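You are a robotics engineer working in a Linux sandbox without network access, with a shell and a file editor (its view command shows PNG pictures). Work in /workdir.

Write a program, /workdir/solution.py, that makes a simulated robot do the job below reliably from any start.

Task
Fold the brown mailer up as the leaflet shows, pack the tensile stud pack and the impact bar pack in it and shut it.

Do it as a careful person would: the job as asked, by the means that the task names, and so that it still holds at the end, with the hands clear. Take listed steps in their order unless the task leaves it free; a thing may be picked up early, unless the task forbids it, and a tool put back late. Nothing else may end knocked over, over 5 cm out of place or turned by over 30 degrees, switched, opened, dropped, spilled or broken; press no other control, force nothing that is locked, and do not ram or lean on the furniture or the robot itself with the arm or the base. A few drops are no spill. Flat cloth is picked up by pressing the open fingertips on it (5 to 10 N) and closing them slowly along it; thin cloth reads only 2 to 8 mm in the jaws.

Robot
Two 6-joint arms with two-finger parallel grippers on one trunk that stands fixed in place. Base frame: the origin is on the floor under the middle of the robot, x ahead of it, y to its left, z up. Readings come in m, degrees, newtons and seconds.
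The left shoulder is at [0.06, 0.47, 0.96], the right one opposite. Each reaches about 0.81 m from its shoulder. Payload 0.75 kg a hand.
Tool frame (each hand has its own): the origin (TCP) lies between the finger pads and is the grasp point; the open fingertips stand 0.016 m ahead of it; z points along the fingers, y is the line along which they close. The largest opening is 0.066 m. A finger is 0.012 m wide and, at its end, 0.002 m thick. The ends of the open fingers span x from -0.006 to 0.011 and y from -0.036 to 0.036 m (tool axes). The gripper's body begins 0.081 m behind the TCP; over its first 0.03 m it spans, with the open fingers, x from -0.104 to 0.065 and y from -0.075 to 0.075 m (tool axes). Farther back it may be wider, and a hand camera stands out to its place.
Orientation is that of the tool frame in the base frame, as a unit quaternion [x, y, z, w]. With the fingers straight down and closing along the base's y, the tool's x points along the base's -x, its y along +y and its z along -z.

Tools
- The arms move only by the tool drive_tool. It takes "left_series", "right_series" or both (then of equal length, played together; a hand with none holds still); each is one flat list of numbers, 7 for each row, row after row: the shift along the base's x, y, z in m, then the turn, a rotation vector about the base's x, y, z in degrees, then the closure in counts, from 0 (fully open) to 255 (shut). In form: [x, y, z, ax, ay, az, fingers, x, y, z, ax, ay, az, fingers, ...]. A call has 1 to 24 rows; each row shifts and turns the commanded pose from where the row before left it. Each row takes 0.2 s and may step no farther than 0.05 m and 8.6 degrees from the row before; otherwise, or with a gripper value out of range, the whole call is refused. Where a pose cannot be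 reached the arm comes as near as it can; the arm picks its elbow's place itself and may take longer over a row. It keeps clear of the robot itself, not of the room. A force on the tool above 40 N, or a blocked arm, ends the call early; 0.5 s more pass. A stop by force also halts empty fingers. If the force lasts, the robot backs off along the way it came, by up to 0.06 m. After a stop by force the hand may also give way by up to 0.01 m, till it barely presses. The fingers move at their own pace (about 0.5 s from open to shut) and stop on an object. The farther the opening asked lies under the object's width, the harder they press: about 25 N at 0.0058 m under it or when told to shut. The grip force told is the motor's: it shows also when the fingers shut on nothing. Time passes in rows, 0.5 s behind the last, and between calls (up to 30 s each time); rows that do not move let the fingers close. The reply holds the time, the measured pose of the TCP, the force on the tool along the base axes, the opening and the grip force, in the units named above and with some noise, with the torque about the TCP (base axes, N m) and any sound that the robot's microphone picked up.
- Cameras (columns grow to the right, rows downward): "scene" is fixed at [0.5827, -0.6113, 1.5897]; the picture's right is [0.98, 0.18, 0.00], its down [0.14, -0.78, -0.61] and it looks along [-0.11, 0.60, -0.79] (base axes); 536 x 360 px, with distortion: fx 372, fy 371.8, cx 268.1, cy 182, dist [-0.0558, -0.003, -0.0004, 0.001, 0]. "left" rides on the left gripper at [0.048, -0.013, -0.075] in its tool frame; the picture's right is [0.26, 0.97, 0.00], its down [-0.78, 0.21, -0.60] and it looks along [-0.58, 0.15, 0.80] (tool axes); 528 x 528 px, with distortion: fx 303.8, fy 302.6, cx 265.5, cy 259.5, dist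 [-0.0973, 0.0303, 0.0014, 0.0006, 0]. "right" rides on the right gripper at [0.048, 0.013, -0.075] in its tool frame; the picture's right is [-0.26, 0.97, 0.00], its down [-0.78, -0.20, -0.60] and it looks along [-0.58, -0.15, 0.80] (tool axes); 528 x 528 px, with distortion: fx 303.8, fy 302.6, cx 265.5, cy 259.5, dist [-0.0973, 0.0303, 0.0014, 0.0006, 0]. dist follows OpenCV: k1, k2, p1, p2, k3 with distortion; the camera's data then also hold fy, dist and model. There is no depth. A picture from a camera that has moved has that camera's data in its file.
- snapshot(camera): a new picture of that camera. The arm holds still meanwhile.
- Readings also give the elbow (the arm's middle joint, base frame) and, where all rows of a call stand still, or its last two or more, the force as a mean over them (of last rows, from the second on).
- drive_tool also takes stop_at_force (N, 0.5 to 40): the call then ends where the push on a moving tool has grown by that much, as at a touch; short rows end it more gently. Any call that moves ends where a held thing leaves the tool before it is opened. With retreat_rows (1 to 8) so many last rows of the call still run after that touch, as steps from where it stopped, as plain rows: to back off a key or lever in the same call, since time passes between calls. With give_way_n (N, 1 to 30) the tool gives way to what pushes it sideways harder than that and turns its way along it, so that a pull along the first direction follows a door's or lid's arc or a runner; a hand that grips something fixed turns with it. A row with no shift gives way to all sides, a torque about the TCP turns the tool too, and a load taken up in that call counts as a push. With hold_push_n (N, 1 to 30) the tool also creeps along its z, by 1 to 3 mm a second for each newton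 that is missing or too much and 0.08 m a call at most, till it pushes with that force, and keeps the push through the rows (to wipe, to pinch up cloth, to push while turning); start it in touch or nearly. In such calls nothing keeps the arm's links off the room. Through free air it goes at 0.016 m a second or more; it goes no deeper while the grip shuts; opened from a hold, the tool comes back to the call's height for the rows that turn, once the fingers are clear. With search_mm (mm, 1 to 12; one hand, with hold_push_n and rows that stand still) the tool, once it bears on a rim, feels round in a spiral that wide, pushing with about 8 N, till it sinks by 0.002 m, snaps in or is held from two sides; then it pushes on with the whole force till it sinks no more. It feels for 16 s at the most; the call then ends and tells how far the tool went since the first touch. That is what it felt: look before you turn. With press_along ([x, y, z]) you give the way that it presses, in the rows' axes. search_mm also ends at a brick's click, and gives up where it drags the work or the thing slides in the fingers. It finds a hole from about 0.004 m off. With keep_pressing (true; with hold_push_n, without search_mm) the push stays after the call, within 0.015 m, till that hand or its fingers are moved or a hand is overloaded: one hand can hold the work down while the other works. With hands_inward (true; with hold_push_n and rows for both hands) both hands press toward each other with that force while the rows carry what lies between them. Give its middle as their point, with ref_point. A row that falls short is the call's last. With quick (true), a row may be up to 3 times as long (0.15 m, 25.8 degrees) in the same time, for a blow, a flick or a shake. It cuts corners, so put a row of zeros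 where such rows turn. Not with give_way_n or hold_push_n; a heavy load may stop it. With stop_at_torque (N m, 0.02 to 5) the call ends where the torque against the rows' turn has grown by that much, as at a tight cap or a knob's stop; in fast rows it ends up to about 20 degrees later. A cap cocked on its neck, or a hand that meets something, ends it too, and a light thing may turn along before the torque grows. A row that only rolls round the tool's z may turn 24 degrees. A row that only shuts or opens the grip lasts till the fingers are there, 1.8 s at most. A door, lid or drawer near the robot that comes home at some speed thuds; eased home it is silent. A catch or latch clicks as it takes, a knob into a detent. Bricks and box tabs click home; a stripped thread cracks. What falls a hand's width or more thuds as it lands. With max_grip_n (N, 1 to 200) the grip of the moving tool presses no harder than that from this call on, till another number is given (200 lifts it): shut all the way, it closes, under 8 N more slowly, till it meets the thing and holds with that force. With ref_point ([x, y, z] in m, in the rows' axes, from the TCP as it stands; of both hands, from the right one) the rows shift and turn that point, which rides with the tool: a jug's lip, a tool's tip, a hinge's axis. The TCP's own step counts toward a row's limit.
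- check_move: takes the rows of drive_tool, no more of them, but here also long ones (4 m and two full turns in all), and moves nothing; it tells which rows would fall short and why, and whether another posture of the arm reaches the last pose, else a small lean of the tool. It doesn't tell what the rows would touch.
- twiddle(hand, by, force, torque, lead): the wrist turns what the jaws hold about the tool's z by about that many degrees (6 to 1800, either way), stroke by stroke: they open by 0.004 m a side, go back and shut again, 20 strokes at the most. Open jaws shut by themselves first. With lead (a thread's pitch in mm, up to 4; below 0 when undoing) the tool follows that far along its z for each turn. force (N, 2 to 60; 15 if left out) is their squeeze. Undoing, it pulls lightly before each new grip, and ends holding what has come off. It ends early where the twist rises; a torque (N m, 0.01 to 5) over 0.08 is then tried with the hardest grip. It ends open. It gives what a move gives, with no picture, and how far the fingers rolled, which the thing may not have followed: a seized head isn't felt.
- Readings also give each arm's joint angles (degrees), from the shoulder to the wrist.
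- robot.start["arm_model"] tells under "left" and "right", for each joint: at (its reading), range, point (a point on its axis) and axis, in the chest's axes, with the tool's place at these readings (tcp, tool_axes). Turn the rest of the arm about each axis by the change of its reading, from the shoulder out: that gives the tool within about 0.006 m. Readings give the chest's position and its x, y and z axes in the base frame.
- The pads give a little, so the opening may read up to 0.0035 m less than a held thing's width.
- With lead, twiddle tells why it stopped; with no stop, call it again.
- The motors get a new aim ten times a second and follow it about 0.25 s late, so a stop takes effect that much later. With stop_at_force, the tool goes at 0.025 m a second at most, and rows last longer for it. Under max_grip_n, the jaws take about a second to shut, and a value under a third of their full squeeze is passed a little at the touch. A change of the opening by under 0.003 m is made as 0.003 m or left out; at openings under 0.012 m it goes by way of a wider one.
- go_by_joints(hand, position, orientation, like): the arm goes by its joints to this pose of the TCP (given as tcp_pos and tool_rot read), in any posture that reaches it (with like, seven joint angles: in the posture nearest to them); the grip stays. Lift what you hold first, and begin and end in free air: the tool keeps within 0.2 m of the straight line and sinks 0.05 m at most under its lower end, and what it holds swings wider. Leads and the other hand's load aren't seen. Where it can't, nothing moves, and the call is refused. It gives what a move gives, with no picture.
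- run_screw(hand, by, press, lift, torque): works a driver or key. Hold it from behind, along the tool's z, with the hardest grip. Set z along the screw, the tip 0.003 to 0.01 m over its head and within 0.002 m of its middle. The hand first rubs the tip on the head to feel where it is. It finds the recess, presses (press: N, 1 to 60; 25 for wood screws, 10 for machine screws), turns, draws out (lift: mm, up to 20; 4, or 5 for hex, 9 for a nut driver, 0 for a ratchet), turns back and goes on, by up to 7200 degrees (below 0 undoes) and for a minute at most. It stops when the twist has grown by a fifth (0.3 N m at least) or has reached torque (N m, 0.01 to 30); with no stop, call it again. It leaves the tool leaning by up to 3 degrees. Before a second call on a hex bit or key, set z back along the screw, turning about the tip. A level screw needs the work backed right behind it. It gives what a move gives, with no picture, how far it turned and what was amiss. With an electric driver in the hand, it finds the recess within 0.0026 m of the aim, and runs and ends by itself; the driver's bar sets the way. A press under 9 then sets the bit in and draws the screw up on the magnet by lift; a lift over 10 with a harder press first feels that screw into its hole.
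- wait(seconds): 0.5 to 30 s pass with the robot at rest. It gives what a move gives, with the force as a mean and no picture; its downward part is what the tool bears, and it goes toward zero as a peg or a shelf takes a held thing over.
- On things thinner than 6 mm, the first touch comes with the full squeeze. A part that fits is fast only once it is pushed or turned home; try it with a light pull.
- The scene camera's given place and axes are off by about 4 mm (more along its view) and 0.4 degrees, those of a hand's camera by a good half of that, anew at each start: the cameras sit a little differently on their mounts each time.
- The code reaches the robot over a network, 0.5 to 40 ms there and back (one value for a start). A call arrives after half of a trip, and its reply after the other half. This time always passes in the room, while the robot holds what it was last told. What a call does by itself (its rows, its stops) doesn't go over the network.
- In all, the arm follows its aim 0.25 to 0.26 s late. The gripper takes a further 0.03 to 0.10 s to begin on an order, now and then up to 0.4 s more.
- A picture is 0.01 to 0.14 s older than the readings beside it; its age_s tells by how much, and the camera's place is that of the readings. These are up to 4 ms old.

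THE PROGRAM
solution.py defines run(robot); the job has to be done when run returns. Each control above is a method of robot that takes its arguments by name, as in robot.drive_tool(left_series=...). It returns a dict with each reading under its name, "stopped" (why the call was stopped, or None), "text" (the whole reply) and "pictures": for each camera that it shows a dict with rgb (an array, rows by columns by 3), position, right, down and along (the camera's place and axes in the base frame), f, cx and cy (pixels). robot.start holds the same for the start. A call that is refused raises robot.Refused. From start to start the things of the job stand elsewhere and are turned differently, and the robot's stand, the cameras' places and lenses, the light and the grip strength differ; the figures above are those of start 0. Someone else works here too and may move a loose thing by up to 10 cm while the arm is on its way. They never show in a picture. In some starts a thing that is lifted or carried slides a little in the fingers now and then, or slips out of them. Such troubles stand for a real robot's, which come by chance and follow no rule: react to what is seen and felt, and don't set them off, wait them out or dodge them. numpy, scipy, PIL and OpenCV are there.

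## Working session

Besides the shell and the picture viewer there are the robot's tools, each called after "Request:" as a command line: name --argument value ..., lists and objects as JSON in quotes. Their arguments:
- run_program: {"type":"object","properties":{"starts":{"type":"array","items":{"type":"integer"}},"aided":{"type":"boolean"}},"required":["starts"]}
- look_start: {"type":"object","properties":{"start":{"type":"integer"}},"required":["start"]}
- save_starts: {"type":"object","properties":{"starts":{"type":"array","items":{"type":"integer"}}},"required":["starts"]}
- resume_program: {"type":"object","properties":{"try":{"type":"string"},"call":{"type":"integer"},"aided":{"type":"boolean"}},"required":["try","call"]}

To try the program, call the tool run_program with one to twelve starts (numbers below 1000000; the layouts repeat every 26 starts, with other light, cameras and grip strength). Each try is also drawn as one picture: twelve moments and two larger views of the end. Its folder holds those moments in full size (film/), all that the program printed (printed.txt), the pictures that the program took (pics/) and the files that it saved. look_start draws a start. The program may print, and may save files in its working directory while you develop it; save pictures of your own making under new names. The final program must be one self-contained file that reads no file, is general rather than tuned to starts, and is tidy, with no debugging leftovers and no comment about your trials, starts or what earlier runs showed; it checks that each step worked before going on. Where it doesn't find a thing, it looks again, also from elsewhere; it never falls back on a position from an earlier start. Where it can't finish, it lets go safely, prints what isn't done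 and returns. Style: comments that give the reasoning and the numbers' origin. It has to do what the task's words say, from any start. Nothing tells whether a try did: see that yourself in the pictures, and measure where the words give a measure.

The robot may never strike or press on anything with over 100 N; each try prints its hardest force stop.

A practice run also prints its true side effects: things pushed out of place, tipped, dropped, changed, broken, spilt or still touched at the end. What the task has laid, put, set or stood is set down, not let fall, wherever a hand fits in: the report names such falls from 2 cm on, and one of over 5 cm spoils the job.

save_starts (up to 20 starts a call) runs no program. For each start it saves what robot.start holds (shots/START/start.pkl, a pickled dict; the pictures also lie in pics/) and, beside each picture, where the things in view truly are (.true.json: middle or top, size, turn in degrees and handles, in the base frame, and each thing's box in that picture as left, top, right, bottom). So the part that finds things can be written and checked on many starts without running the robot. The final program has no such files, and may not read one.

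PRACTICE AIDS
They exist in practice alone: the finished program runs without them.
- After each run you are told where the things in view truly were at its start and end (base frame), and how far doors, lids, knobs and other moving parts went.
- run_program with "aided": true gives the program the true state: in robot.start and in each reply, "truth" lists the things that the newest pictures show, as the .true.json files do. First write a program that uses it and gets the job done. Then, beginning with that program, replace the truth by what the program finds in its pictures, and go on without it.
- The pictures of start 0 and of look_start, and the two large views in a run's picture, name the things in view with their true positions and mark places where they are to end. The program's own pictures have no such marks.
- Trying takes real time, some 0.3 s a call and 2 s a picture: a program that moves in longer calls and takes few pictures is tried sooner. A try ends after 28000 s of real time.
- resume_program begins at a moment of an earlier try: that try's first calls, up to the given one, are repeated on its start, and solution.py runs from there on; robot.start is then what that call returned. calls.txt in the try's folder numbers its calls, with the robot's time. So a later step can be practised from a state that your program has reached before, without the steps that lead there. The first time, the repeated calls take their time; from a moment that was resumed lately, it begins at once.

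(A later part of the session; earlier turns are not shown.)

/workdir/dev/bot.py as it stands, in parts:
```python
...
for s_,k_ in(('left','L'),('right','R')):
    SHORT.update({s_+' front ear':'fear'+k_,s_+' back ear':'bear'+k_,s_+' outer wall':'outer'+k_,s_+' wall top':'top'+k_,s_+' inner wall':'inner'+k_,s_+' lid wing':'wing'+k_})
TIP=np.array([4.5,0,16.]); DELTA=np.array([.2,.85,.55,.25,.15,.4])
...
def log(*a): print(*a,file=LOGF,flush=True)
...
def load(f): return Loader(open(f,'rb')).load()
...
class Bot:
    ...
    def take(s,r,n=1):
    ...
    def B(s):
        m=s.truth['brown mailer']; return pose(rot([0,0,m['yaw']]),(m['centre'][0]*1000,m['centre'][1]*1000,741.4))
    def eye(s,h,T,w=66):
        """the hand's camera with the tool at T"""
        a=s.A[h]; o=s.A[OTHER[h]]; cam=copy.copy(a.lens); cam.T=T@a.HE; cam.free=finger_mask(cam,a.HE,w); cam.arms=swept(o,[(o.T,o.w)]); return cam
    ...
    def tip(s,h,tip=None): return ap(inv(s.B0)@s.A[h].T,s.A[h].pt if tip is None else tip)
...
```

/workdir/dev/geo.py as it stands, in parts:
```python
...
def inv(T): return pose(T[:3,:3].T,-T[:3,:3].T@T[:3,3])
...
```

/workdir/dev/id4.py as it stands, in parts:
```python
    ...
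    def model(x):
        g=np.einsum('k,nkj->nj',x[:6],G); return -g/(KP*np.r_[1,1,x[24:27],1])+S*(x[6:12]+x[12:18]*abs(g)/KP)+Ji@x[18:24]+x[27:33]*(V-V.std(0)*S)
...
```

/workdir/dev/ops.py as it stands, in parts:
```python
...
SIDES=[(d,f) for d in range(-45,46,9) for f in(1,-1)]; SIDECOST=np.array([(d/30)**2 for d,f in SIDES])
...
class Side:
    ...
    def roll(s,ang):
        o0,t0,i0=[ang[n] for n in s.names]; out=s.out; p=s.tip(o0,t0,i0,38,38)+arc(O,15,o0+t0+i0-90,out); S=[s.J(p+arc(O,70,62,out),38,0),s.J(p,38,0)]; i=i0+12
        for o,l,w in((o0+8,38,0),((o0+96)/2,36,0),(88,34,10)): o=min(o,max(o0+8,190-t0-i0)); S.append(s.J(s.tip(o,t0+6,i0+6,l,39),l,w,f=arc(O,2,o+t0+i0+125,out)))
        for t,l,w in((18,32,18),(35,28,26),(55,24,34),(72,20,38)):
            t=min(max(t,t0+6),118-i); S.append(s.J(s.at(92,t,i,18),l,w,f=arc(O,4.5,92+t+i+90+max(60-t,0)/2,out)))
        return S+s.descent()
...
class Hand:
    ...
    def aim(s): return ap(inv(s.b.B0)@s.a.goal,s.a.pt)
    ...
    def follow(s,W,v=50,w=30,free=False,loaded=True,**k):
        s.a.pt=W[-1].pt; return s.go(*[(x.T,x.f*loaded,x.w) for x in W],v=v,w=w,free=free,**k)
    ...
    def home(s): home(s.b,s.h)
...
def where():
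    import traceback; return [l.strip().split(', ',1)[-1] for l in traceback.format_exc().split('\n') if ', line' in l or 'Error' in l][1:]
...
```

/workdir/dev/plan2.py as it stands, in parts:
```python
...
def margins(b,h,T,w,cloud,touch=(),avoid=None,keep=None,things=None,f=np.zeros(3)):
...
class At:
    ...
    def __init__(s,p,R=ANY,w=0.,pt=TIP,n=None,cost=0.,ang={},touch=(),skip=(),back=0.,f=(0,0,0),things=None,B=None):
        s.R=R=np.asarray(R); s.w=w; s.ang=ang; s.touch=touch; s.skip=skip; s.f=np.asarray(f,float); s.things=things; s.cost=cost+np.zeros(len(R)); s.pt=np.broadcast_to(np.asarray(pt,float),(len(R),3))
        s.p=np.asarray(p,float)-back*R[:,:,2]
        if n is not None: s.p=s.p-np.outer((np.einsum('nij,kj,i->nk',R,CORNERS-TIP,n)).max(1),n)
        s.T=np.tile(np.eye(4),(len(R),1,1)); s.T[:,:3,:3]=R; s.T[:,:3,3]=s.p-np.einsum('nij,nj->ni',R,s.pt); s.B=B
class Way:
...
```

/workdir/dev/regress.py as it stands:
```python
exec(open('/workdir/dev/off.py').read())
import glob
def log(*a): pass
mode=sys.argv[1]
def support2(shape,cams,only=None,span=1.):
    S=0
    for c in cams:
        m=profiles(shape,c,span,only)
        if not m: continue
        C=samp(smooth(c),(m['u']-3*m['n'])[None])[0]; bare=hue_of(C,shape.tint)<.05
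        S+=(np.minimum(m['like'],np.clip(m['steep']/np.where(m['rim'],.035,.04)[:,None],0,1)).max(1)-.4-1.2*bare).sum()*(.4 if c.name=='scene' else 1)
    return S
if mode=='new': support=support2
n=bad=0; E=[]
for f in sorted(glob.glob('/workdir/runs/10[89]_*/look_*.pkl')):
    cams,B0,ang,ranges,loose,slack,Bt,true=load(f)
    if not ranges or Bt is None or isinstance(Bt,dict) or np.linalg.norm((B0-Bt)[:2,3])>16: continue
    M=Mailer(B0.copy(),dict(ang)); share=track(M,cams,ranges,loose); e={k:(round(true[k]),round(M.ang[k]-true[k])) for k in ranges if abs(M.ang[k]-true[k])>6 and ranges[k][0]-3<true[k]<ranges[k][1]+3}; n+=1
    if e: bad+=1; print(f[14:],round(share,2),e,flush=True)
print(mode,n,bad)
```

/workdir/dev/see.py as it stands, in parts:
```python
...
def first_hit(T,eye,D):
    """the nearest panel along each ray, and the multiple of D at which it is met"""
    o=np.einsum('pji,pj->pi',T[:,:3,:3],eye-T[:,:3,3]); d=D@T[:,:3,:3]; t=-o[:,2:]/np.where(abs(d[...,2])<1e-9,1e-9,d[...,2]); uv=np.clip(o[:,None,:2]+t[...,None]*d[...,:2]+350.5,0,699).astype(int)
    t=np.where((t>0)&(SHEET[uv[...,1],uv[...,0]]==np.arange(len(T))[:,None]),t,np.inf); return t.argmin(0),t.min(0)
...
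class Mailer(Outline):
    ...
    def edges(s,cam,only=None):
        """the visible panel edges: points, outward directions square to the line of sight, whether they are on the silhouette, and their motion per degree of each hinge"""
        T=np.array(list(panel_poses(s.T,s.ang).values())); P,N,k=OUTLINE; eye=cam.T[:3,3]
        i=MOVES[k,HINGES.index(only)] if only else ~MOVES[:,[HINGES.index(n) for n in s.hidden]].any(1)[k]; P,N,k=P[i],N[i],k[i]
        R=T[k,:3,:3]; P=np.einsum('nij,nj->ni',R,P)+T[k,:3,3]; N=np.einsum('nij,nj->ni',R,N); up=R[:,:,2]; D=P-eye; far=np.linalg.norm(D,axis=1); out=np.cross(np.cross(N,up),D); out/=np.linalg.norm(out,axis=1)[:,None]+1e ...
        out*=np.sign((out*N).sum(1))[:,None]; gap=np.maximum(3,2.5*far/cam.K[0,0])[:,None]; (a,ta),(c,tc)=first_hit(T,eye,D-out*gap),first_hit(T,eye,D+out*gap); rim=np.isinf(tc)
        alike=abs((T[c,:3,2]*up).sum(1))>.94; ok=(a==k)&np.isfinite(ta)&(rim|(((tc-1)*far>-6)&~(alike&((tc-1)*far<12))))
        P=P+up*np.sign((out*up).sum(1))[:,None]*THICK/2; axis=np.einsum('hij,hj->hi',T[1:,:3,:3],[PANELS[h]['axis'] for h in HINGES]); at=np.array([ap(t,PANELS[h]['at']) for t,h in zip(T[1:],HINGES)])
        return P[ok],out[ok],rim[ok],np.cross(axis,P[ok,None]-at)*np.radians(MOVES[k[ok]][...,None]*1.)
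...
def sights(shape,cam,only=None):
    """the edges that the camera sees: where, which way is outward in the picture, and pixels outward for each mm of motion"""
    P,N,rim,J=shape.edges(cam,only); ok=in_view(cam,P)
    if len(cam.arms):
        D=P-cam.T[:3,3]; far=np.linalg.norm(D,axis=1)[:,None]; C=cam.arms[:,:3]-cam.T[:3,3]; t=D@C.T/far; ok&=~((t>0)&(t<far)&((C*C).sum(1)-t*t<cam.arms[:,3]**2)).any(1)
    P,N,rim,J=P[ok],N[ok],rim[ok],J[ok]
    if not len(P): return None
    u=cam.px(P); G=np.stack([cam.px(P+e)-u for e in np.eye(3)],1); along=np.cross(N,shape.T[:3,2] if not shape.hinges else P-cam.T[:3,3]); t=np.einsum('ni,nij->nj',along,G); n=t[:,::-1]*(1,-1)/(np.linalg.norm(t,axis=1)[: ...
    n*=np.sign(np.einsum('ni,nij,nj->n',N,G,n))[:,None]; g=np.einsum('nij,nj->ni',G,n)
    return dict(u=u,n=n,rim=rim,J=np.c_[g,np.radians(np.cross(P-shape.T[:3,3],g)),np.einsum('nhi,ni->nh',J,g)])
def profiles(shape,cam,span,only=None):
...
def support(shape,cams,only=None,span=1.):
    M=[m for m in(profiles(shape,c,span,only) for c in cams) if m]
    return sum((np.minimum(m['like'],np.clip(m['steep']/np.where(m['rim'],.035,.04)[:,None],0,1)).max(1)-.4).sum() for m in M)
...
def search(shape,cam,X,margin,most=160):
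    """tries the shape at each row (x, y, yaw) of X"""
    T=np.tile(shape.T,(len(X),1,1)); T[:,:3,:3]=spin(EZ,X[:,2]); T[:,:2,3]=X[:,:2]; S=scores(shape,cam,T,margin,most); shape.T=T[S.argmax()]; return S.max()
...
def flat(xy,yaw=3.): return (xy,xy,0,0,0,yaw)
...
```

```bash
cd /workdir && grep -h "^cal" runs/10[789]*/log.txt | sed 's/[][]/ /g' | awk '{printf "%s ", $7}'; mkdir -p src old/dev8 && cp dev/*.py old/dev8/
cat > src/a_geometry.py <<'E'
"""Folds a roll-end mailer, packs two specimen packs into it and shuts it.

The job in outline:
  1. Both hand cameras look at the flat blank from many postures, which calibrates the arms against it.
  2. The packs are brought to where the right hand can take them later.
  3. The mailer is folded in the leaflet's order: front and back wall, ears, double side walls. Flat card can't be
     pinched, so each flap is first pried up by friction on its edge while the other hand holds the base down. Card
     springs back, so each crease is folded well past its place and held there.
  4. The packs are set down in the box, the wings and the tuck flap go in, and the lid is pressed home.

A model of the mailer (its pose and the angle of each crease) is fitted to new pictures after every step. A step
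counts as done only when that fit says so, and is repeated otherwise.

Units are mm, degrees and newtons. Poses are 4 x 4 matrices in the robot's base frame. The "box frame" lies in the
middle of the mailer's base panel, with x to its right, y towards its lid and z up.
"""
import copy
import re
from collections import namedtuple

import cv2
import numpy as np
from numpy.linalg import norm
from scipy import ndimage
from scipy.optimize import least_squares
from scipy.spatial.transform import Rotation


class Setback(Exception):
    """A move was stopped or couldn't be planned, or a check failed."""


def need(condition, reason):
    if not condition:
        raise Setback(reason)


def attempt(action, *args, **options):
    """Runs an action that may fail without harm, and tells whether it went through."""
    try:
        action(*args, **options)
    except Setback:
        return False
    return True


def repeat_until(done, action, tries, reason):
    for _ in range(tries):
        if done():
            return
        action()
    need(done(), reason)


# ----------------------------------------------------------------------------------------------------------------------
# Geometry
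# ----------------------------------------------------------------------------------------------------------------------

EX, EY, EZ = np.eye(3)
ZERO = np.zeros(3)
LEVEL = EX + EY  # a factor that drops a vector's height
IDENTITY = np.eye(4)


def vec(*values):
    return np.array(values, float)


def unit(v):
    return np.asarray(v, float) / norm(v)


def sin(degrees):
    return np.sin(np.radians(degrees))


def cos(degrees):
    return np.cos(np.radians(degrees))


def wrap(angle, span):
    return (angle + span / 2) % span - span / 2


def outside(value, low=-np.inf, high=np.inf):
    """By how much a value lies outside a range."""
    return np.maximum(np.maximum(low - value, value - high), 0)


def grid(*ranges):
    return np.stack(np.meshgrid(*[np.arange(*r) for r in ranges]), -1).reshape(-1, len(ranges)).astype(float)


def rot(turn):
    return Rotation.from_rotvec(np.radians(turn)).as_matrix()


def rotvec(R):
    return np.degrees(Rotation.from_matrix(R).as_rotvec())


def spin(axis, angles):
    """Rotation matrices about one axis for a whole array of angles."""
    K = np.cross(np.eye(3), axis)
    return np.eye(3) + sin(angles)[..., None, None] * K + (1 - cos(angles))[..., None, None] * (K @ K)


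def nearest_rotation(M):
    U, _, V = np.linalg.svd(M)
    return U @ V


def frame(z, y):
    """The orientation with this z axis whose y axis comes closest to y."""
    z = unit(z)
    y = unit(y - z * np.dot(y, z))
    return np.column_stack([np.cross(y, z), y, z])


def pose(R, position):
    T = np.eye(4)
    T[:3, :3], T[:3, 3] = R, position
    return T


def poses(R, positions):
    T = np.tile(IDENTITY, (*R.shape[:-2], 1, 1))
    T[..., :3, :3], T[..., :3, 3] = R, positions
    return T


def shift(offset):
    return pose(np.eye(3), offset)


def upright(position, yaw):
    return pose(rot(EZ * yaw), position)


def about(point, turn):
    R = rot(turn)
    return pose(R, point - R @ np.asarray(point, float))


def inverse(T):
    return pose(T[:3, :3].T, -T[:3, :3].T @ T[:3, 3])


def apply(T, points):
    return np.asarray(points, float) @ T[:3, :3].T + T[:3, 3]


def difference(A, B):
    """The shift and the turn that lead from pose A to pose B, as six numbers."""
    return np.r_[(B - A)[:3, 3], rotvec(B[:3, :3] @ A[:3, :3].T)]


def between(A, B, share):
    step = share * difference(A, B)
    return pose(rot(step[3:]) @ A[:3, :3], A[:3, 3] + step[:3])


def distance(A, B):
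    return norm((A - B)[:3, 3])


def yaw_of(T):
    return np.degrees(np.arctan2(T[1, 0], T[0, 0]))


def heading(azimuth):
    return vec(cos(azimuth), sin(azimuth), 0)


def arc(centre, radius, angle, out, off=0.):
    """A point of a flap that lies along `out` when flat and is raised by `angle`; `off` leads out of its underside."""
    return centre + radius * (cos(angle) * out + sin(angle) * EZ) + off * (sin(angle) * out - cos(angle) * EZ)


def box_gap(points, T, half_size):
    """Signed distances of points from a cuboid."""
    d = abs((points - T[:3, 3]) @ T[:3, :3]) - half_size
    return norm(np.maximum(d, 0), axis=-1) + np.minimum(d.max(-1), 0)


def rectangle(size):
    return vec((-1, -1), (1, -1), (1, 1), (-1, 1)) * size[:2] / 2


# ----------------------------------------------------------------------------------------------------------------------
# The mailer. All sizes are measured on the flat blank, in the box frame; a crease's angle is 0 when it lies flat.
# ----------------------------------------------------------------------------------------------------------------------

SKIN = 1.4  # half the card's thickness: the model's panels are mid-planes
BASE_X, BASE_Y = 98.3, 61.5  # half the base panel
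EAR_X, TOP_X, INNER_X, SIDE_END = 94.9, 157.4, 164.1, 221.7  # creases of a side, and its free edge
FRONT_END, LID_Y, TUCK_Y = 120.4, 120.6, 240.1  # free edge of the front wall; creases of the lid and the tuck flap
WALL_HEIGHT = 59.1

Panel = namedtuple('Panel', 'parent crease axis outline')


class Side:
    """The left or right end of the mailer, with its panels' names and the hand that folds it."""

    def __init__(self, hand, sign):
        self.hand, self.sign, self.out = hand, sign, sign * EX
        self.front_ear, self.back_ear, self.wing = hand + ' front ear', hand + ' back ear', hand + ' wing'
        self.ears = (self.back_ear, self.front_ear)
        self.walls = self.outer, self.top, self.inner = hand + ' outer wall', hand + ' wall top', hand + ' inner wall'
        # The double wall's three creases when it is rolled in, and when it has sprung open again.
        self.rolled = dict(zip(self.walls, (90., 81., 99.)))
        self.sprung = dict(zip(self.walls, (50., 55., 48.)))


LEFT, RIGHT = SIDES = Side('left', -1), Side('right', 1)


def blank_panels():
    def panel(parent, crease, out, outline):
        return Panel(parent, vec(*crease, 0), np.cross(vec(*out, 0), EZ), np.array(outline, float))

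    def mirrored(half):
        return half + [(-x, y) for x, y in half[::-1]]

    front = [(95.3, -BASE_Y), (95.3, -FRONT_END), (10.5, -FRONT_END), (9.1, -115.2), (5.3, -111.3)]
    tuck = [(82.5, TUCK_Y), (82.5, 270.6), (80.8, 279), (76.1, 286.2), (68.9, 290.9), (60.5, 292.6)]
    ear = vec((EAR_X, 64.3), (149, 64.3), (152.5, 68), (152.5, 102.5), (128, 116.5), (EAR_X, 118.7))
    outer = vec((BASE_X, -63), (TOP_X, -63), (TOP_X, 63), (BASE_X, 63))
    top = vec((TOP_X, -59.7), (INNER_X, -59.7), (INNER_X, 59.7), (TOP_X, 59.7))
    inner = vec((INNER_X, -59.7), (SIDE_END, -56.5), (SIDE_END, 56.5), (INNER_X, 59.7))
    wing = vec((87, 123), (100, 125), (110, 131.5), (120, 142.5), (130, 157.5), (137.2, 173), (137.2, 215.8),
               (87, 233.7))
    panels = {'base': panel(None, (0, 0), (1, 0), mirrored([(BASE_X, -BASE_Y), (BASE_X, BASE_Y)])),
              'front': panel('base', (0, -BASE_Y), (0, -1), mirrored(front)),
              'back': panel('base', (0, BASE_Y), (0, 1), mirrored([(95.3, BASE_Y), (95.3, LID_Y)])),
              'lid': panel('back', (0, LID_Y), (0, 1), mirrored([(87.3, LID_Y), (87.3, TUCK_Y)])),
              'tuck': panel('lid', (0, TUCK_Y), (0, 1), mirrored(tuck))}
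    for side in SIDES:
        for name, parent, x, outline in ((side.front_ear, 'front', EAR_X, ear * (1, -1)),
                                         (side.back_ear, 'back', EAR_X, ear), (side.outer, 'base', BASE_X, outer),
                                         (side.top, side.outer, TOP_X, top), (side.inner, side.top, INNER_X, inner),
                                         (side.wing, 'lid', 87, wing)):
            panels[name] = panel(parent, (side.sign * x, 0), (side.sign, 0), outline * (side.sign, 1))
    return panels


PANELS = blank_panels()
CREASES = tuple(PANELS)[1:]  # each crease has the name of the panel that it carries
EARS = RIGHT.ears + LEFT.ears
WINGS = (LEFT.wing, RIGHT.wing)
COVER = ('back', 'lid', 'tuck') + WINGS
SLOTS = [vec((89.6, 19.6), (93.7, 19.6), (93.7, 44.8), (89.6, 44.8)) * (sx, sy) for sx in (-1, 1) for sy in (-1, 1)]


def panel_poses(angles, box=IDENTITY):
    T = {'base': box}
    for name in CREASES:
        panel = PANELS[name]
        T[name] = T[panel.parent] @ about(panel.crease, panel.axis * angles.get(name, 0.))
    return T


def outer_face(angles, name, x, y, gap=0.):
    """Where the blank's point (x, y) on a panel's outer face has got to, and the direction that folds the panel."""
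    T = panel_poses(angles)[name]
    return apply(T, (x, y, -SKIN - gap)), T[:3, 2]


def fill_points(outline, rim_step=7., inner_step=16.):
    """Points along a polygon's rim and, more sparsely, inside it."""
    points = [a + (b - a) * u for a, b in zip(outline, np.roll(outline, -1, 0))
              for u in np.arange(0, 1, 1 / np.ceil(norm(b - a) / rim_step))]
    low, high = outline.min(0) + inner_step / 2, outline.max(0)
    points += [(x, y) for x in np.arange(low[0], high[0], inner_step) for y in np.arange(low[1], high[1], inner_step)
               if cv2.pointPolygonTest(outline.astype(np.float32), (x, y), True) > 4]
    return np.c_[points, np.zeros(len(points))]


PANEL_POINTS = {name: fill_points(panel.outline) for name, panel in PANELS.items()}


def card_points(box, angles, names=CREASES):
    """Points on those parts of these panels that stand off the bench and so can be in a hand's way."""
    T = panel_poses(angles)
    points = np.vstack([np.zeros((0, 3))] + [apply(T[name], PANEL_POINTS[name]) for name in names])
    return apply(box, points[points[:, 2] > 4])


E
cat > src/b_robot.py <<'E'
# ----------------------------------------------------------------------------------------------------------------------
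# The arms
# ----------------------------------------------------------------------------------------------------------------------

HANDS = ('left', 'right')
OTHER = {'left': 'right', 'right': 'left'}
SHOULDER = {'left': vec(60, 470, 960), 'right': vec(60, -470, 960)}
JOINTS = [0, 1, 3, 4, 5, 6]  # of the seven joints in the readings, the third never moves
OPEN = 66.
TIP = vec(4.5, 0, 16)  # the middle between the fingertips, in the tool frame
DOWN = frame(-EZ, EY)
PARK = {'left': pose(DOWN, (330, 300, 1020)), 'right': pose(DOWN, (330, -300, 1020))}  # clear of the scene camera's view

# The servos act as springs with dry friction. These figures per joint are fitted to how far the joints trail their aim.
STIFFNESS = vec(1.45, 4.6, 4.3, .5, 1.25, .2)  # N m per degree
SAG = vec(0, .118, .132, .36, .36, 0)  # degrees per N m of the links' weight
FRICTION = vec(.305, .219, .391, .111, .096, .324)  # degrees of lag without load
LOAD_FRICTION = vec(0, .4, .11, .3, .26, 0)  # more degrees of lag for each degree of sag
SERVO_NOISE = vec(.09, .1, .15, .2, .17, .22)  # degrees that this model leaves unexplained


def closure_for(opening):
    return float(np.clip(255 * (1 - opening / OPEN), 0, 255))


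class Chain:
    """An arm's kinematics, from robot.start['arm_model']."""

    def __init__(self, model, chest):
        self.zero = np.array(model['at'])[JOINTS]
        self.limits = np.array(model['range'])[JOINTS]
        self.points = np.array(model['point'])[JOINTS] * 1000 + chest
        self.axes = np.array([unit(model['axis'][j]) for j in JOINTS])
        self.tool = pose(nearest_rotation(np.array(model['tool_axes']).T), np.array(model['tcp']) * 1000 + chest)

    def moved(self, T):
        chain = copy.copy(self)
        chain.points, chain.axes, chain.tool = apply(T, self.points), self.axes @ T[:3, :3].T, T @ self.tool
        return chain

    def links(self, q):
        """The tool's pose, and a point on and the direction of each joint's axis."""
        T, points, axes = IDENTITY, [], []
        for point, axis, angle in zip(self.points, self.axes, q - self.zero):
            points.append(apply(T, point))
            axes.append(T[:3, :3] @ axis)
            T = T @ about(point, axis * angle)
        return T @ self.tool, np.array(points), np.array(axes)

    def pose(self, q):
        return self.links(q)[0]

    def jacobian(self, q):
        T, points, axes = self.links(q)
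        return T, np.vstack([np.radians(np.cross(axes, T[:3, 3] - points).T), axes.T])

    def levers(self, q, point):
        """Each joint's torque (N m) for a newton along x, y and z at a point of the tool."""
        T, points, axes = self.links(q)
        return np.cross(axes, apply(T, point) - points) / 1000

    def weight_torques(self, q):
        """Upper arm, forearm and hand count as point masses of 0.8, 1.11 and 1.12 kg."""
        T, points, axes = self.links(q)
        upper = unit(points[2] - points[1])
        masses = ((points[1] + 226 * upper - 24 * np.cross(axes[1], upper), .8, 1),
                  (points[2] + (points[4] - points[2]) * .49, 1.11, 2), (apply(T, (0, 0, -106)), 1.12, 5))
        return sum((np.cross(centre - points, -EZ * 9.81e-3 * mass) * axes).sum(1) * (np.arange(6) <= last_joint)
                   for centre, mass, last_joint in masses)

    def solve(self, target, q):
        """The joint angles near q that reach the target, and the error that is left."""
        for _ in range(60):
            T, J = self.jacobian(q)
            error = difference(T, target)
            if abs(error).max() < 1e-3:
                break
            step = np.linalg.solve(J.T @ J + 1e-4 * np.eye(6), J.T @ error)
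            q = q + step / max(1, abs(step).max() / 15)
        return q, abs(error).max()

    def postures(self, T):
        """Closed form for many tool poses at once: joint angles, wrist and elbow points, and the reach to spare."""
        tool, points, axes = self.links(np.zeros(6))
        shoulder, ahead = points[1], np.cross(axes[1], EZ)
        upper, fore = points[2] - shoulder, points[4] - points[2]
        a, b = norm(upper), norm(fore)
        wrist = T[:, :3, :3] @ apply(inverse(tool), points[4]) + T[:, :3, 3]
        d = wrist - shoulder
        azimuth = np.degrees(np.arctan2(d @ axes[1], d @ ahead))
        level = np.hypot(d @ axes[1], d @ ahead)
        span, dip = np.hypot(level, d[:, 2]), np.arctan2(-d[:, 2], level)
        upper_dip = dip - np.arccos(np.clip((span ** 2 + a * a - b * b) / (2 * span * a), -1, 1))
        fore_dip = dip + np.arccos(np.clip((span ** 2 + b * b - a * a) / (2 * span * b), -1, 1))
        upper_turn = np.degrees(upper_dip - np.arctan2(-upper[2], upper @ ahead))
        fore_turn = np.degrees(fore_dip - np.arctan2(-fore[2], fore @ ahead))
        waist = spin(EZ, azimuth)
        E = np.column_stack([axes[3], axes[4], np.cross(axes[3], axes[4])])
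        M = E.T @ np.swapaxes(waist @ spin(axes[1], fore_turn), 1, 2) @ T[:, :3, :3] @ tool[:3, :3].T @ E
        roll_pitch_roll = np.degrees([np.arctan2(M[:, 1, 0], -M[:, 2, 0]), np.arccos(np.clip(M[:, 0, 0], -1, 1)),
                                      np.arctan2(M[:, 0, 1], M[:, 0, 2])])
        q = np.column_stack([azimuth * axes[0][2], upper_turn, fore_turn - upper_turn, *roll_pitch_roll])
        elbow = shoulder + a * (np.cos(upper_dip)[:, None] * (waist @ ahead) - np.sin(upper_dip)[:, None] * EZ)
        return q, wrist, elbow, a + b - span

    def posture(self, T):
        return self.postures(T[None])[0][0]


class Arm:
    """One arm. The joints are commanded ahead of their goal by what sag, friction and a wanted push will take."""

    def __init__(self, hand, start):
        self.hand = hand
        self.nominal = self.chain = Chain(start['arm_model'][hand], np.array(start['chest position']) * 1000)
        self.offset = np.zeros(6)  # true joint angles less their readings; `chain` and `offset` get calibrated
        self.read(start)
        self.camera = Camera(start['pictures'][hand])
        self.camera_mount = inverse(self.reported) @ self.camera.pose
        self.sent = self.command = self.reported  # the robot's commanded pose now, and after the rows being built
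        self.q_goal, self.closure = self.q, 0
        self.point, self.push = TIP, ZERO  # the point of the tool at work, and the force that it is to exert
        self.pinching = False
        self.adrift = False  # whether `sent` has become uncertain
        # A Kalman filter for each joint follows its bias (degrees) and its friction (a factor on the model's).
        self.servo = np.c_[np.zeros(6), np.ones(6)]
        self.servo_cov = np.tile(np.diag([.2, .25]) ** 2, (6, 1, 1))
        self.friction = FRICTION
        self.q_stuck = self.q  # where each joint last came to rest
        self.direction, self.stroke, self.travelled = np.zeros(6), np.zeros(6), 0.

    def read(self, reply):
        """Takes in the readings. The joint angles are rounded, so the finer pose reading refines them."""
        R = Rotation.from_quat(reply[self.hand + '_tool_rot']).as_matrix()
        self.reported = pose(R, np.array(reply[self.hand + '_tcp_pos']) * 1000)
        q = np.array(reply[self.hand + '_joint angles'])[JOINTS]
        T, J = self.nominal.jacobian(q)
        weight = vec(10, 10, 10, 15, 15, 15)  # one over the readings' steps, like the 30 of the joints below
        J = J * weight[:, None]
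        self.q = q + np.linalg.solve(J.T @ J + 30 ** 2 * np.eye(6), J.T @ (difference(T, self.reported) * weight))
        self.opening, self.squeeze = reply[self.hand + '_grip_width'] * 1000, reply[self.hand + '_grip_force']

    @property
    def pose(self):
        return self.chain.pose(self.q + self.offset)

    @property
    def goal(self):
        return self.chain.pose(self.q_goal + self.offset)

    @property
    def goal_opening(self):
        return OPEN * (1 - self.closure / 255)

    @property
    def miss(self):
        return norm(apply(self.pose, TIP) - apply(self.goal, TIP))

    @property
    def force(self):
        """The force exerted, from the joints' deflection. Each joint counts by how well its friction is known."""
        weight = 1 / (STIFFNESS * vec(.15, .5, .4, .3, .25, .3))
        levers = self.chain.levers(self.q + self.offset, self.point) * weight[:, None]
        return self.push + np.linalg.lstsq(levers, STIFFNESS * (self.q_goal - self.q) * weight, rcond=None)[0]

    def row_to_pose(self, T):
        q, error = self.chain.solve(T, self.q_goal + self.offset)
        q = q - self.offset
        need(error < .5 and not outside(q, *self.chain.limits.T).any(), f'the {self.hand} arm cannot reach there')
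        return self.row_to_joints(q)

    def row_to_joints(self, q):
        """Friction opposes each joint's last motion, so this keeps track of its direction."""
        step = q - self.q_stuck
        moves = abs(step) > (.03, .03, .04, .1, .1, .2)
        direction = np.where(moves, np.sign(step), self.direction)
        self.stroke = np.where(direction == self.direction, self.stroke, 0) + abs(step) * moves
        self.direction, self.q_stuck = direction, np.where(moves, q, self.q_stuck)
        self.travelled += abs(q - self.q_goal)[:5].max()
        self.q_goal = q
        return self.row()

    def row(self):
        """The commanded pose and closure that bring about the present goal and push."""
        q = self.q_goal + self.offset
        give = self.chain.levers(q, self.point) @ self.push / STIFFNESS
        sag = -SAG * self.chain.weight_torques(q)
        self.friction = self.direction * (FRICTION + LOAD_FRICTION * abs(sag + give * SAG * STIFFNESS))
        self.command = self.nominal.pose(self.q_goal + sag + self.servo[:, 0] + self.friction * self.servo[:, 1] + give)
        return self.same_row()

    def same_row(self):
        return self.command, self.closure

    def halt(self):
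        """At a stop the robot drops its command and holds the arm where it is."""
        self.sent = self.nominal.pose(self.q - SAG * self.chain.weight_torques(self.q + self.offset))
        self.adrift = True

    def rest(self):
        self.q_goal = self.q_stuck = self.q
        self.push, self.stroke, self.command = ZERO, np.zeros(6), self.sent

    def learn(self):
        """Updates the servo model after a move through free air."""
        self.adrift |= bool(self.miss > 14 or abs(self.servo[:, 0]).max() > 1.5)  # more than friction explains
        if not self.adrift:
            self.servo_cov[:, 0, 0] += min(self.travelled, 60) * .0005 + .0002  # the bias changes with the posture
            self.travelled = 0.
            for j in np.flatnonzero(self.stroke > .3):  # only a joint that has broken loose shows its friction
                H, P = vec(1, self.friction[j]), self.servo_cov[j]
                gain = P @ H / (H @ P @ H + SERVO_NOISE[j] ** 2)
                self.servo[j] += gain * np.clip(self.q_goal[j] - self.q[j], -.8, .8)
                P -= np.outer(gain, H @ P)
        self.q_stuck, self.stroke = self.q, np.zeros(6)

    def anchor(self, T):
        """Starts afresh from a commanded pose that is known exactly."""
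        self.sent, self.adrift = T, False
        self.rest()
        self.servo[:, 0] = self.servo_cov[:, 0] = self.servo_cov[:, :, 0] = 0
        self.servo_cov[:, 0, 0] = .2 ** 2


# ----------------------------------------------------------------------------------------------------------------------
# The robot and what it knows of its workplace
# ----------------------------------------------------------------------------------------------------------------------

BENCH_HEIGHT = 741.4  # of the blank's mid-plane, as a first guess for the calibration
MAT_SIZE = vec(400, 400)
BOARD_SIZE = vec(150, 200, 10)
BENCH_EDGE, BENCH_END = -235, 600  # y and x of the bench's edges from the middle of the mat, which is square to them
ROWS_PER_CALL, ROW_SHIFT, ROW_TURN, ROW_TIME = 24, 49., 8.5, .2  # just within the limits of drive_tool

Goal = namedtuple('Goal', 'pose force opening', defaults=(None, None))  # a force is in the box frame; None keeps it
Solid = namedtuple('Solid', 'pose half_size')


class Cell:
    def __init__(self, robot):
        self.robot = robot
        self.arms = {hand: Arm(hand, robot.start) for hand in HANDS}
        self.scene_correction = IDENTITY  # leads from the scene camera's given pose to its calibrated one
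        self.box = upright((0, 0, BENCH_HEIGHT), 0)
        self.angles = dict.fromkeys(CREASES, 0.)
        self.mat = self.board = self.board_home = None  # poses of their top faces
        self.board_pushed = ZERO
        self.packs = []
        self.latched = set()  # the sides whose tabs are home, by their hands
        self.clicks = 0
        self.tab_presses = 0
        self.lid_pressed = False
        self.holder = None  # the hand that holds the mailer while the other works, and its downward push
        self.carrying = False
        # After a stop by force the step goes on more gently, after a row that fell short with wider margins.
        self.ease, self.wariness = 1., 0

    def lying_at(self, x, y, yaw):
        return upright((x, y, self.box[2, 3]), yaw)

    def angles_with(self, changes):
        return {**self.angles, **changes}

    def tall_things(self):
        """The leaflet's stand rises from just behind the mat and leans back by 25 degrees."""
        if self.mat is None:
            return []
        return [Solid(self.mat @ pose(rot(-25 * EX), (0, 216, 0)) @ shift((0, 50, 148)), vec(300, 50, 150))]

    def low_things(self):
        if self.board is None:
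            return []
        board = Solid(self.board @ shift(-EZ * BOARD_SIZE / 2), BOARD_SIZE / 2)
        return [board] + [pack.solid for pack in self.packs if pack.seen and not pack.packed]

    def call(self, control, **arguments):
        reply = getattr(self.robot, control)(**arguments)
        if 'left_tcp_pos' in reply:
            for arm in self.arms.values():
                arm.read(reply)
        self.clicks += sum(line.count('click') for line in reply['text'].split('\n') if line.startswith('heard'))
        return reply

    def wait(self, seconds):
        self.call('wait', seconds=seconds)

    def drive(self, rows, **options):
        """Plays each hand's rows (commanded pose, closure), cut into steps and calls of the allowed size."""
        paths = {hand: [(self.arms[hand].sent, 0)] for hand in rows}
        length = 0
        for row in zip(*rows.values()):
            steps = np.array([difference(path[-1][0], T) for path, (T, _) in zip(paths.values(), row)])
            parts = int(max(norm(steps[:, :3], axis=1).max() / ROW_SHIFT, norm(steps[:, 3:], axis=1).max() / ROW_TURN))
            parts += 1
            length += parts
            for path, (T, closure) in zip(paths.values(), row):
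                path += [(between(path[-1][0], T, (k + 1) / parts), closure) for k in range(parts)]
        for first in range(0, length, ROWS_PER_CALL):
            last = min(first + ROWS_PER_CALL, length)
            series = {hand + '_series': self.series(path[first:last + 1]) for hand, path in paths.items()}
            reply = self.call('drive_tool', **series, **options)
            for hand, path in paths.items():
                self.arms[hand].sent = path[last][0]
            left_over = self.after_stop(reply, paths, first, length) or self.after_shortfall(reply, paths, first)
            if left_over:
                return self.drive(left_over, **options)

    @staticmethod
    def series(path):
        return [float(x) for (A, _), (B, closure) in zip(path, path[1:])
                for x in (*(difference(A, B) / (1000, 1000, 1000, 1, 1, 1)).round(7), closure)]

    def after_stop(self, reply, paths, first, length):
        """Card that slides out from between the jaws also stops a call; then the remaining rows are returned."""
        reason = reply['stopped']
        if not reason:
            return None
        for arm in self.arms.values():
            arm.halt()
        if 'held thing' in reason and not self.carrying:
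            k = min(first + int(re.search(r'row (\d+)', reason)[1]) + 1, length)
            return {hand: paths[hand][k:] if hand in paths else [arm.same_row()] * (length + 1 - k)
                    for hand, arm in self.arms.items()}
        for arm in self.arms.values():
            arm.rest()
        self.ease = max(.7, self.ease * .87)
        raise Setback(reason.split(';')[0])

    def after_shortfall(self, reply, paths, first):
        """A row that falls short ends its call. Near a joint limit that is slight, and the remaining rows follow."""
        shortfalls = re.findall(r'(left|right) hand out of reach[^(]*\(row (\d+): ([^;]*); '
                                r'short by ([\d.]+) m and ([\d.]+) deg', reply['text'])
        if not shortfalls:
            return None
        k = first + int(shortfalls[0][1])
        for hand, path in paths.items():
            self.arms[hand].sent = path[k][0]
        slight = True
        for hand, _, why, metres, degrees in shortfalls:
            arm = self.arms[hand]
            back = difference(arm.sent, paths[hand][k - 1][0])
            way, turn = (v * min(1, most / (norm(v) + 1e-9))
                         for v, most in ((back[:3], float(metres) * 1000), (back[3:], float(degrees))))
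            arm.sent, arm.adrift = pose(rot(turn) @ arm.sent[:3, :3], arm.sent[:3, 3] + way), True
            slight &= 'posture' in why and float(metres) < .004 and float(degrees) < 7
        if slight:
            return {hand: path[k + 1:] for hand, path in paths.items()}
        for hand in paths:
            self.arms[hand].rest()
        self.wariness += 6
        raise Setback('a row fell short: ' + shortfalls[0][2])

    def move(self, goals, speed=150., turn=30., hold=0, free=False):
        """Moves each hand's working point straight from goal to goal. `free` says that it ends touching nothing."""
        rows = {hand: [] for hand in goals}
        for leg in zip(*goals.values()):
            legs = [(self.arms[hand], self.arms[hand].goal, goal) for hand, goal in zip(goals, leg)]
            seconds = max(max(norm(apply(goal.pose, TIP) - apply(start, TIP)) / speed,
                              norm(difference(start, goal.pose)[3:]) / turn) for _, start, goal in legs)
            count = max(1, int(np.ceil(seconds / ROW_TIME - 1e-6)))
            for arm, start, goal in legs:
                push, closure, point = arm.push, arm.closure, shift(arm.point)
                for share in np.arange(1, count + 1) / count:
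                    if goal.force is not None:
                        arm.push = push + share * (self.box[:3, :3] @ goal.force - push)
                    if goal.opening is not None:
                        arm.closure = closure + share * (closure_for(goal.opening) - closure)
                    T = between(start @ point, goal.pose @ point, share) @ inverse(point)
                    rows[arm.hand].append(arm.row_to_pose(T))
                    if self.holder and self.holder[0] not in goals:
                        # The holder takes up most of the sideways push, and the mat's friction the rest.
                        holder = self.arms[self.holder[0]]
                        holder.push = -EZ * self.holder[1] - .7 * arm.push * LEVEL
                        rows.setdefault(holder.hand, []).append(holder.row())
        self.drive({hand: row + [self.arms[hand].same_row()] * hold for hand, row in rows.items()})
        if free:
            for hand in goals:
                self.arms[hand].learn()

    def anchor(self, hand):
        """Rows are relative, so a doubt about the commanded pose stays until go_by_joints sets it outright."""
        arm = self.arms[hand]
        here = arm.reported
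        for way in (EZ * 15, -here[:3, 2] * 30, (EZ + unit(SHOULDER[hand] - here[:3, 3])) * 30):
            T = shift(way) @ here
            try:
                self.call('go_by_joints', hand=hand, position=(T[:3, 3] / 1000).tolist(),
                          orientation=Rotation.from_matrix(T[:3, :3]).as_quat().tolist(),
                          like=np.insert(arm.q, 2, 0).tolist())
            except self.robot.Refused:
                continue
            return arm.anchor(T)

    def hand_camera(self, hand, T, opening=OPEN):
        """A hand's camera with the tool at T, and what hides its view."""
        arm, other = self.arms[hand], self.arms[OTHER[hand]]
        camera = copy.copy(arm.camera)
        camera.hand, camera.pose = hand, T @ arm.camera_mount
        camera.clear_pixels = pixels_beside_fingers(camera, T, opening)
        camera.blockers = swept_balls(other, [(other.pose, other.opening)])
        return camera

    def snapshot(self, name):
        picture = self.call('snapshot', camera=name)['pictures'][name]
        if name in self.arms:
            arm = self.arms[name]
            camera = self.hand_camera(name, arm.pose, arm.opening)
            camera.q = arm.q
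        else:
            camera = Camera(picture)
            camera.pose = self.scene_correction @ camera.pose
            camera.blockers = np.vstack([swept_balls(arm, [(arm.pose, arm.opening)]) for arm in self.arms.values()])
        camera.image = cv2.GaussianBlur(picture['rgb'].astype(np.float32), (0, 0), .7)  # against the grain
        return camera


E
python - <<'E'
import pickle
for n in (0,3,11):
    s=pickle.load(open(f'/workdir/shots/{n}/start.pkl','rb')); print([k for k in s if 'chest' in k], s.get('chest position'))
E
```

```text
741.1 741.3 741.4 742.1 741.4 742.3 741.7 741.3 741.4 741.7 742.2 741.2 741.7 741.6 742. 740.8 742.1 742.4 742.1 742.5 741.3 742. 741.4 741.5 740.7 742. 742.4 741.1 742.4 742.4 742. 741.6 741.4 741.6 742.1 741.5 ['chest position', 'chest axes'] [0.0001, 0.0001, 0.9599]
['chest position', 'chest axes'] [0.0, -0.0001, 0.9601]
['chest position', 'chest axes'] [-0.0001, 0.0001, 0.96]
```

```bash
cd /workdir && cat > src/c_planner.py <<'E'
# ----------------------------------------------------------------------------------------------------------------------
# Planning. A move prescribes where a fingertip goes; the planner chooses how the hand leans and rolls on the way.
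# ----------------------------------------------------------------------------------------------------------------------

# The hand in the tool frame, from the robot's description and its pictures: as balls (x, y, z, radius) for coarse
# tests, where a finger's y counts from its pad, and as boxes (centre, half size) for tests against the card.
FINGER_BALLS = vec((4.5, 1.5, 12, 4), (4.5, 4, -2, 9), (2, 9, -22, 15), (-12, 13, -46, 15), (12, 13, -46, 15),
                   (0, 13, -66, 20))
BODY_BALLS = vec(*[(0, y, -88, 24) for y in (-56, -20, 20, 56)], (48, 0, -77, 22), (-45, 0, -108, 30),
                 (-78, 0, -108, 30), (0, 0, -120, 34), (0, 0, -160, 36), (0, 0, -200, 36))
FOREARM_BALLS = vec(.17, .34, .5, .67, .84, 1)  # shares of the way from the wrist to the elbow
RADII = np.r_[FINGER_BALLS[:, 3], FINGER_BALLS[:, 3], BODY_BALLS[:, 3], [32] * 6]
BODY_BOXES = np.float32([(0, 0, -87.5, 25, 75, 12.5), (45, 0, -77, 20, 28, 15), (-64.5, 0, -110, 39.5, 28, 29.5),
                         (0, 0, -165, 32, 36, 65)])
# Shut fingers form a pyramid: the corners of its blunt tip (from TIP), and the directions of its four edges.
TIP_CORNERS = vec(*[(x, y, 16) for x in (0, 9.5) for y in (-2, 2)]) - TIP
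FINGER_EDGES = vec(*[(u, v, -1) for u in (-.42, .27) for v in (-.39, .39)])
TRUNK_PLATE = Solid(shift((30, 0, 800)), vec(150, 600, 30))  # carries both arms; the blank may reach under it
PLATE_EDGE = 180

# Each margin (mm or degrees) costs nothing from this size on, 10 where it is used up, and another 100 beyond.
COMFORT = dict(mount=30, elbow=10, reach=30, limit=13, wrist=20, plate=25, bench=15, things=25, arms=35, body=25,
               finger=9, flank=12)
BLOCKED = 100


def penalty(margins):
    """Fingers may brush card by 5 mm, as it gives way."""
    return sum(10 * np.maximum(1 - margin / COMFORT[name], 0) ** 2 + BLOCKED * (margin < -5 * (name == 'finger'))
               for name, margin in margins.items())


def downward_turns(most_lean, step, roll_step):
    """Tool orientations spread evenly over a cone about straight down."""
    turns = []
    for lean in range(0, most_lean + 1, step):
        count = max(1, round(360 * sin(lean) / step))
        turns += [rot(heading(azimuth + 90) * lean) @ spin(EZ, np.arange(0, 360, roll_step)) @ DOWN
                  for azimuth in np.arange(count) * 360 / count]
    return np.concatenate(turns)


def lean_of(R):
    return np.degrees(np.arccos(np.clip(-R[..., 2, 2], -1, 1)))


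ANY_TURN = downward_turns(72, 9, 15)


def turns_within(lean):
    return ANY_TURN[lean_of(ANY_TURN) < lean]


def arm_balls(arm, T, opening):
    """The centres of an arm's balls for each tool pose, with the joint angles and the reach to spare."""
    q, wrist, elbow, spare = arm.chain.postures(T)
    finger = FINGER_BALLS[:, :3] + EY * opening / 2
    hand = np.vstack([finger, finger * (1, -1, 1), BODY_BALLS[:, :3]]) @ np.swapaxes(T[:, :3, :3], 1, 2)
    forearm = wrist[:, None] + (elbow - wrist)[:, None] * FOREARM_BALLS[:, None]
    return np.concatenate([hand + T[:, None, :3, 3], forearm], 1), q, spare


def swept_balls(arm, states):
    """The room that an arm takes in these states (tool pose, opening), thinned to one ball in 14 mm."""
    balls = np.vstack([np.c_[arm_balls(arm, T[None], opening)[0][0], RADII] for T, opening in states])
    return balls[np.unique(np.round(balls / (14, 14, 14, 6)), axis=0, return_index=True)[1]]


def hand_gaps(T, opening, points):
    """For each tool pose, how far the fingers and the gripper's body stay from card through these points."""
    if len(points):
        points = points[norm(points - T[:, :3, 3].mean(0), axis=1) < 290]
    if not len(points):
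        return np.full((2, len(T)), 99.)
    R, points = np.float32(T[:, :3, :3]), np.float32(points - T[0, :3, 3])  # single precision, for speed
    origins = np.float32(np.einsum('ni,nij->jn', T[:, :3, 3] - T[0, :3, 3], T[:, :3, :3]))
    x, y, z = (R[:, :, k] @ points.T - origins[k][:, None] for k in range(3))
    y = abs(y)
    thick, back = y - np.float32(opening / 2), 16 - z
    finger = np.maximum(-thick, -back)
    for face in ((thick - 2 - .39 * back) / 1.073, (x - 10 - .27 * back) / 1.036, (-x - .5 - .42 * back) / 1.085,
                 np.maximum(thick, abs(x)) - 27, back - 97):
        np.maximum(finger, face, out=finger)
    body = np.min([np.maximum(np.maximum(abs(x - box[0]) - box[3], y - box[4]), abs(z - box[2]) - box[5]).min(1)
                   for box in BODY_BOXES], 0)
    return np.array([finger.min(1), body]) - SKIN


def margins(cell, hand, T, opening, card=(), touched=(), avoid=None, things=None, push=ZERO, rank=None):
    """How much room the arm has at each tool pose. Returns the margins, the joint angles and the poses' indices.

    `card` and `touched` are points to keep clear of and points that the fingertips work on. `avoid` holds balls of the
    other arm and `things` holds solids; both default to what is there now. With `rank`, a cost for each pose, only the
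    more promising poses get the dearer tests.
    """
    arm, other = cell.arms[hand], cell.arms[OTHER[hand]]
    centres, q, spare = arm_balls(arm, T, opening)
    low, high = arm.chain.limits.T + arm.offset
    fingers = 2 * len(FINGER_BALLS)

    def gap_to(solid, offset=ZERO):
        return (box_gap(centres + offset, *solid) - RADII).min(1)

    def keep_best(count):
        nonlocal found, kept, centres
        if rank is not None and len(kept) > count:
            best = np.argsort(penalty(found) + rank[kept])[:count]
            found, kept, centres = {name: value[best] for name, value in found.items()}, kept[best], centres[best]

    # The robot tests its commanded pose against its own body, and that pose leads the hand by a mm for each newton.
    plate = np.minimum(gap_to(TRUNK_PLATE), gap_to(TRUNK_PLATE, push)) if push.any() else gap_to(TRUNK_PLATE)
    found = dict(mount=(norm(centres[:, :-3, :2] - SHOULDER[hand][:2], axis=2) - RADII[:-3]).min(1) - 80,
                 elbow=160 - q[:, 2], wrist=q[:, 4] - 10, reach=spare - 12, plate=plate - 3 - cell.wariness,
                 limit=np.minimum(q - low, high - q).min(1) - 1,
                 bench=(centres[:, fingers:, 2] - RADII[fingers:]).min(1) - cell.box[2, 3])
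    things = cell.tall_things() + cell.low_things() if things is None else things
    if things:
        found['things'] = np.min([gap_to(thing) for thing in things], 0)
    kept = np.arange(len(T))
    keep_best(1500)
    avoid = swept_balls(other, [(other.goal, other.goal_opening)]) if avoid is None else avoid
    if len(avoid):
        A, B = centres.reshape(-1, 3), avoid[:, :3]
        apart = np.sqrt(np.maximum((A * A).sum(1)[:, None] + (B * B).sum(1) - 2 * A @ B.T, 0)) - avoid[:, 3]
        found['arms'] = (apart.min(1).reshape(len(centres), -1) - RADII).min(1) - cell.wariness / 2
    keep_best(900)
    finger, body = hand_gaps(T[kept], opening, card)
    flank, body_on_touched = hand_gaps(T[kept], opening, touched)
    found.update(finger=finger, body=np.minimum(body, body_on_touched) - 2, flank=flank + 12)
    return found, q[kept], kept


class Waypoint:
    """A place for a point of the tool, with all the orientations that may be chosen there.

    point    in the box frame; in that of `box` if the mailer will lie there, or in the base frame if `world` is set
    turns    the orientations, and `cost` what each is worth avoiding
    tip      the tool's point that goes there; with `normal`, the fingertip's corner that is foremost along it
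    back     how far the hand stays back along its fingers
    angles   creases that will have changed by then; `touch` names the panels worked on, `ignore` those held
    """

    def __init__(self, point, turns=ANY_TURN, opening=0., tip=TIP, normal=None, cost=0., angles=None, touch=(),
                 ignore=(), back=0., force=ZERO, things=None, box=None, world=False):
        self.R = R = np.asarray(turns)
        self.opening, self.force, self.cost = opening, force, cost + np.zeros(len(R))
        self.angles, self.touch, self.ignore = angles or {}, touch, ignore
        self.things, self.box, self.world = things, box, world
        self.tip = np.broadcast_to(np.asarray(tip, float), (len(R), 3))
        self.point = point - back * R[:, :, 2]
        if normal is not None:
            self.point = self.point - np.outer((normal @ R @ TIP_CORNERS.T).max(1), normal)
        self.T = poses(R, self.point - np.einsum('nij,nj->ni', R, self.tip))

    def mailer_pose(self, cell):
        return cell.box if self.box is None else self.box

    def origin(self, cell):
        return IDENTITY if self.world else self.mailer_pose(cell)

    def surroundings(self, cell, extra):
        """The arguments that `margins` needs for this waypoint, apart from those about the card; and those."""
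        box, angles = self.mailer_pose(cell), cell.angles_with(self.angles)
        others = [name for name in CREASES if name not in self.touch and name not in self.ignore]
        push = cell.box[:3, :3] @ self.force * (norm(self.force) > 11)
        return (dict(opening=self.opening, things=self.things, push=push),
                dict(card=np.vstack([card_points(box, angles, others), *extra]),
                     touched=card_points(box, angles, self.touch)))


class Station:
    """A waypoint with its orientation chosen."""

    def __init__(self, cell, waypoint, index):
        self.cell, self.waypoint, self.index = cell, waypoint, index
        self.R, self.point, self.tip = waypoint.R[index], waypoint.point[index], waypoint.tip[index]
        self.opening, self.force, self.angles = waypoint.opening, waypoint.force, waypoint.angles

    @property
    def pose(self):
        return self.waypoint.origin(self.cell) @ self.waypoint.T[self.index]


class Route(list):
    """The stations of a move, and the cost of the margins used up along it."""

    def __init__(self, cell, waypoints, choices, cost):
        super().__init__(Station(cell, waypoint, index) for waypoint, index in zip(waypoints, choices))
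        self.cost = cost


def plan_turning(cell, hand, waypoints, avoid=None, extra=(), most_turn=30.):
    """The chain of orientations that keeps best clear and turns least, found by dynamic programming."""
    layers = []
    total = last_q = last_R = None
    for waypoint in waypoints:
        near, card = waypoint.surroundings(cell, extra)
        T = waypoint.origin(cell) @ waypoint.T
        found, q, kept = margins(cell, hand, T, avoid=avoid, rank=waypoint.cost, **near, **card)
        cost, R, before = penalty(found) + waypoint.cost[kept], waypoint.R[kept].reshape(-1, 9), None
        if layers:
            turn = np.degrees(np.arccos(np.clip((R @ last_R.T - 1) / 2, -1, 1)))
            roll = np.max([abs(q[:, j, None] - last_q[:, j]) for j in (3, 5)], 0)  # the wrist mustn't flip
            ways = total + (turn / 12) ** 2 + (roll / 40) ** 2 + 200 * (turn > most_turn) + 200 * (roll > 60)
            before, cost = ways.argmin(1), cost + ways.min(1)
        total, last_q, last_R = cost, q, R
        layers.append((kept, before))
    choices, i = [], total.argmin()
    for kept, before in layers[::-1]:
        choices.insert(0, kept[i])
        i = None if before is None else before[i]
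    return Route(cell, waypoints, choices, total.min())


def plan_rigid(cell, hand, waypoints, avoid=None, extra=()):
    """The one choice, the same index at every waypoint, that keeps best clear: for grasps and straight moves."""
    scenes = [(waypoint.origin(cell) @ waypoint.T, *waypoint.surroundings(cell, extra)) for waypoint in waypoints]
    own_cost = sum(waypoint.cost for waypoint in waypoints)
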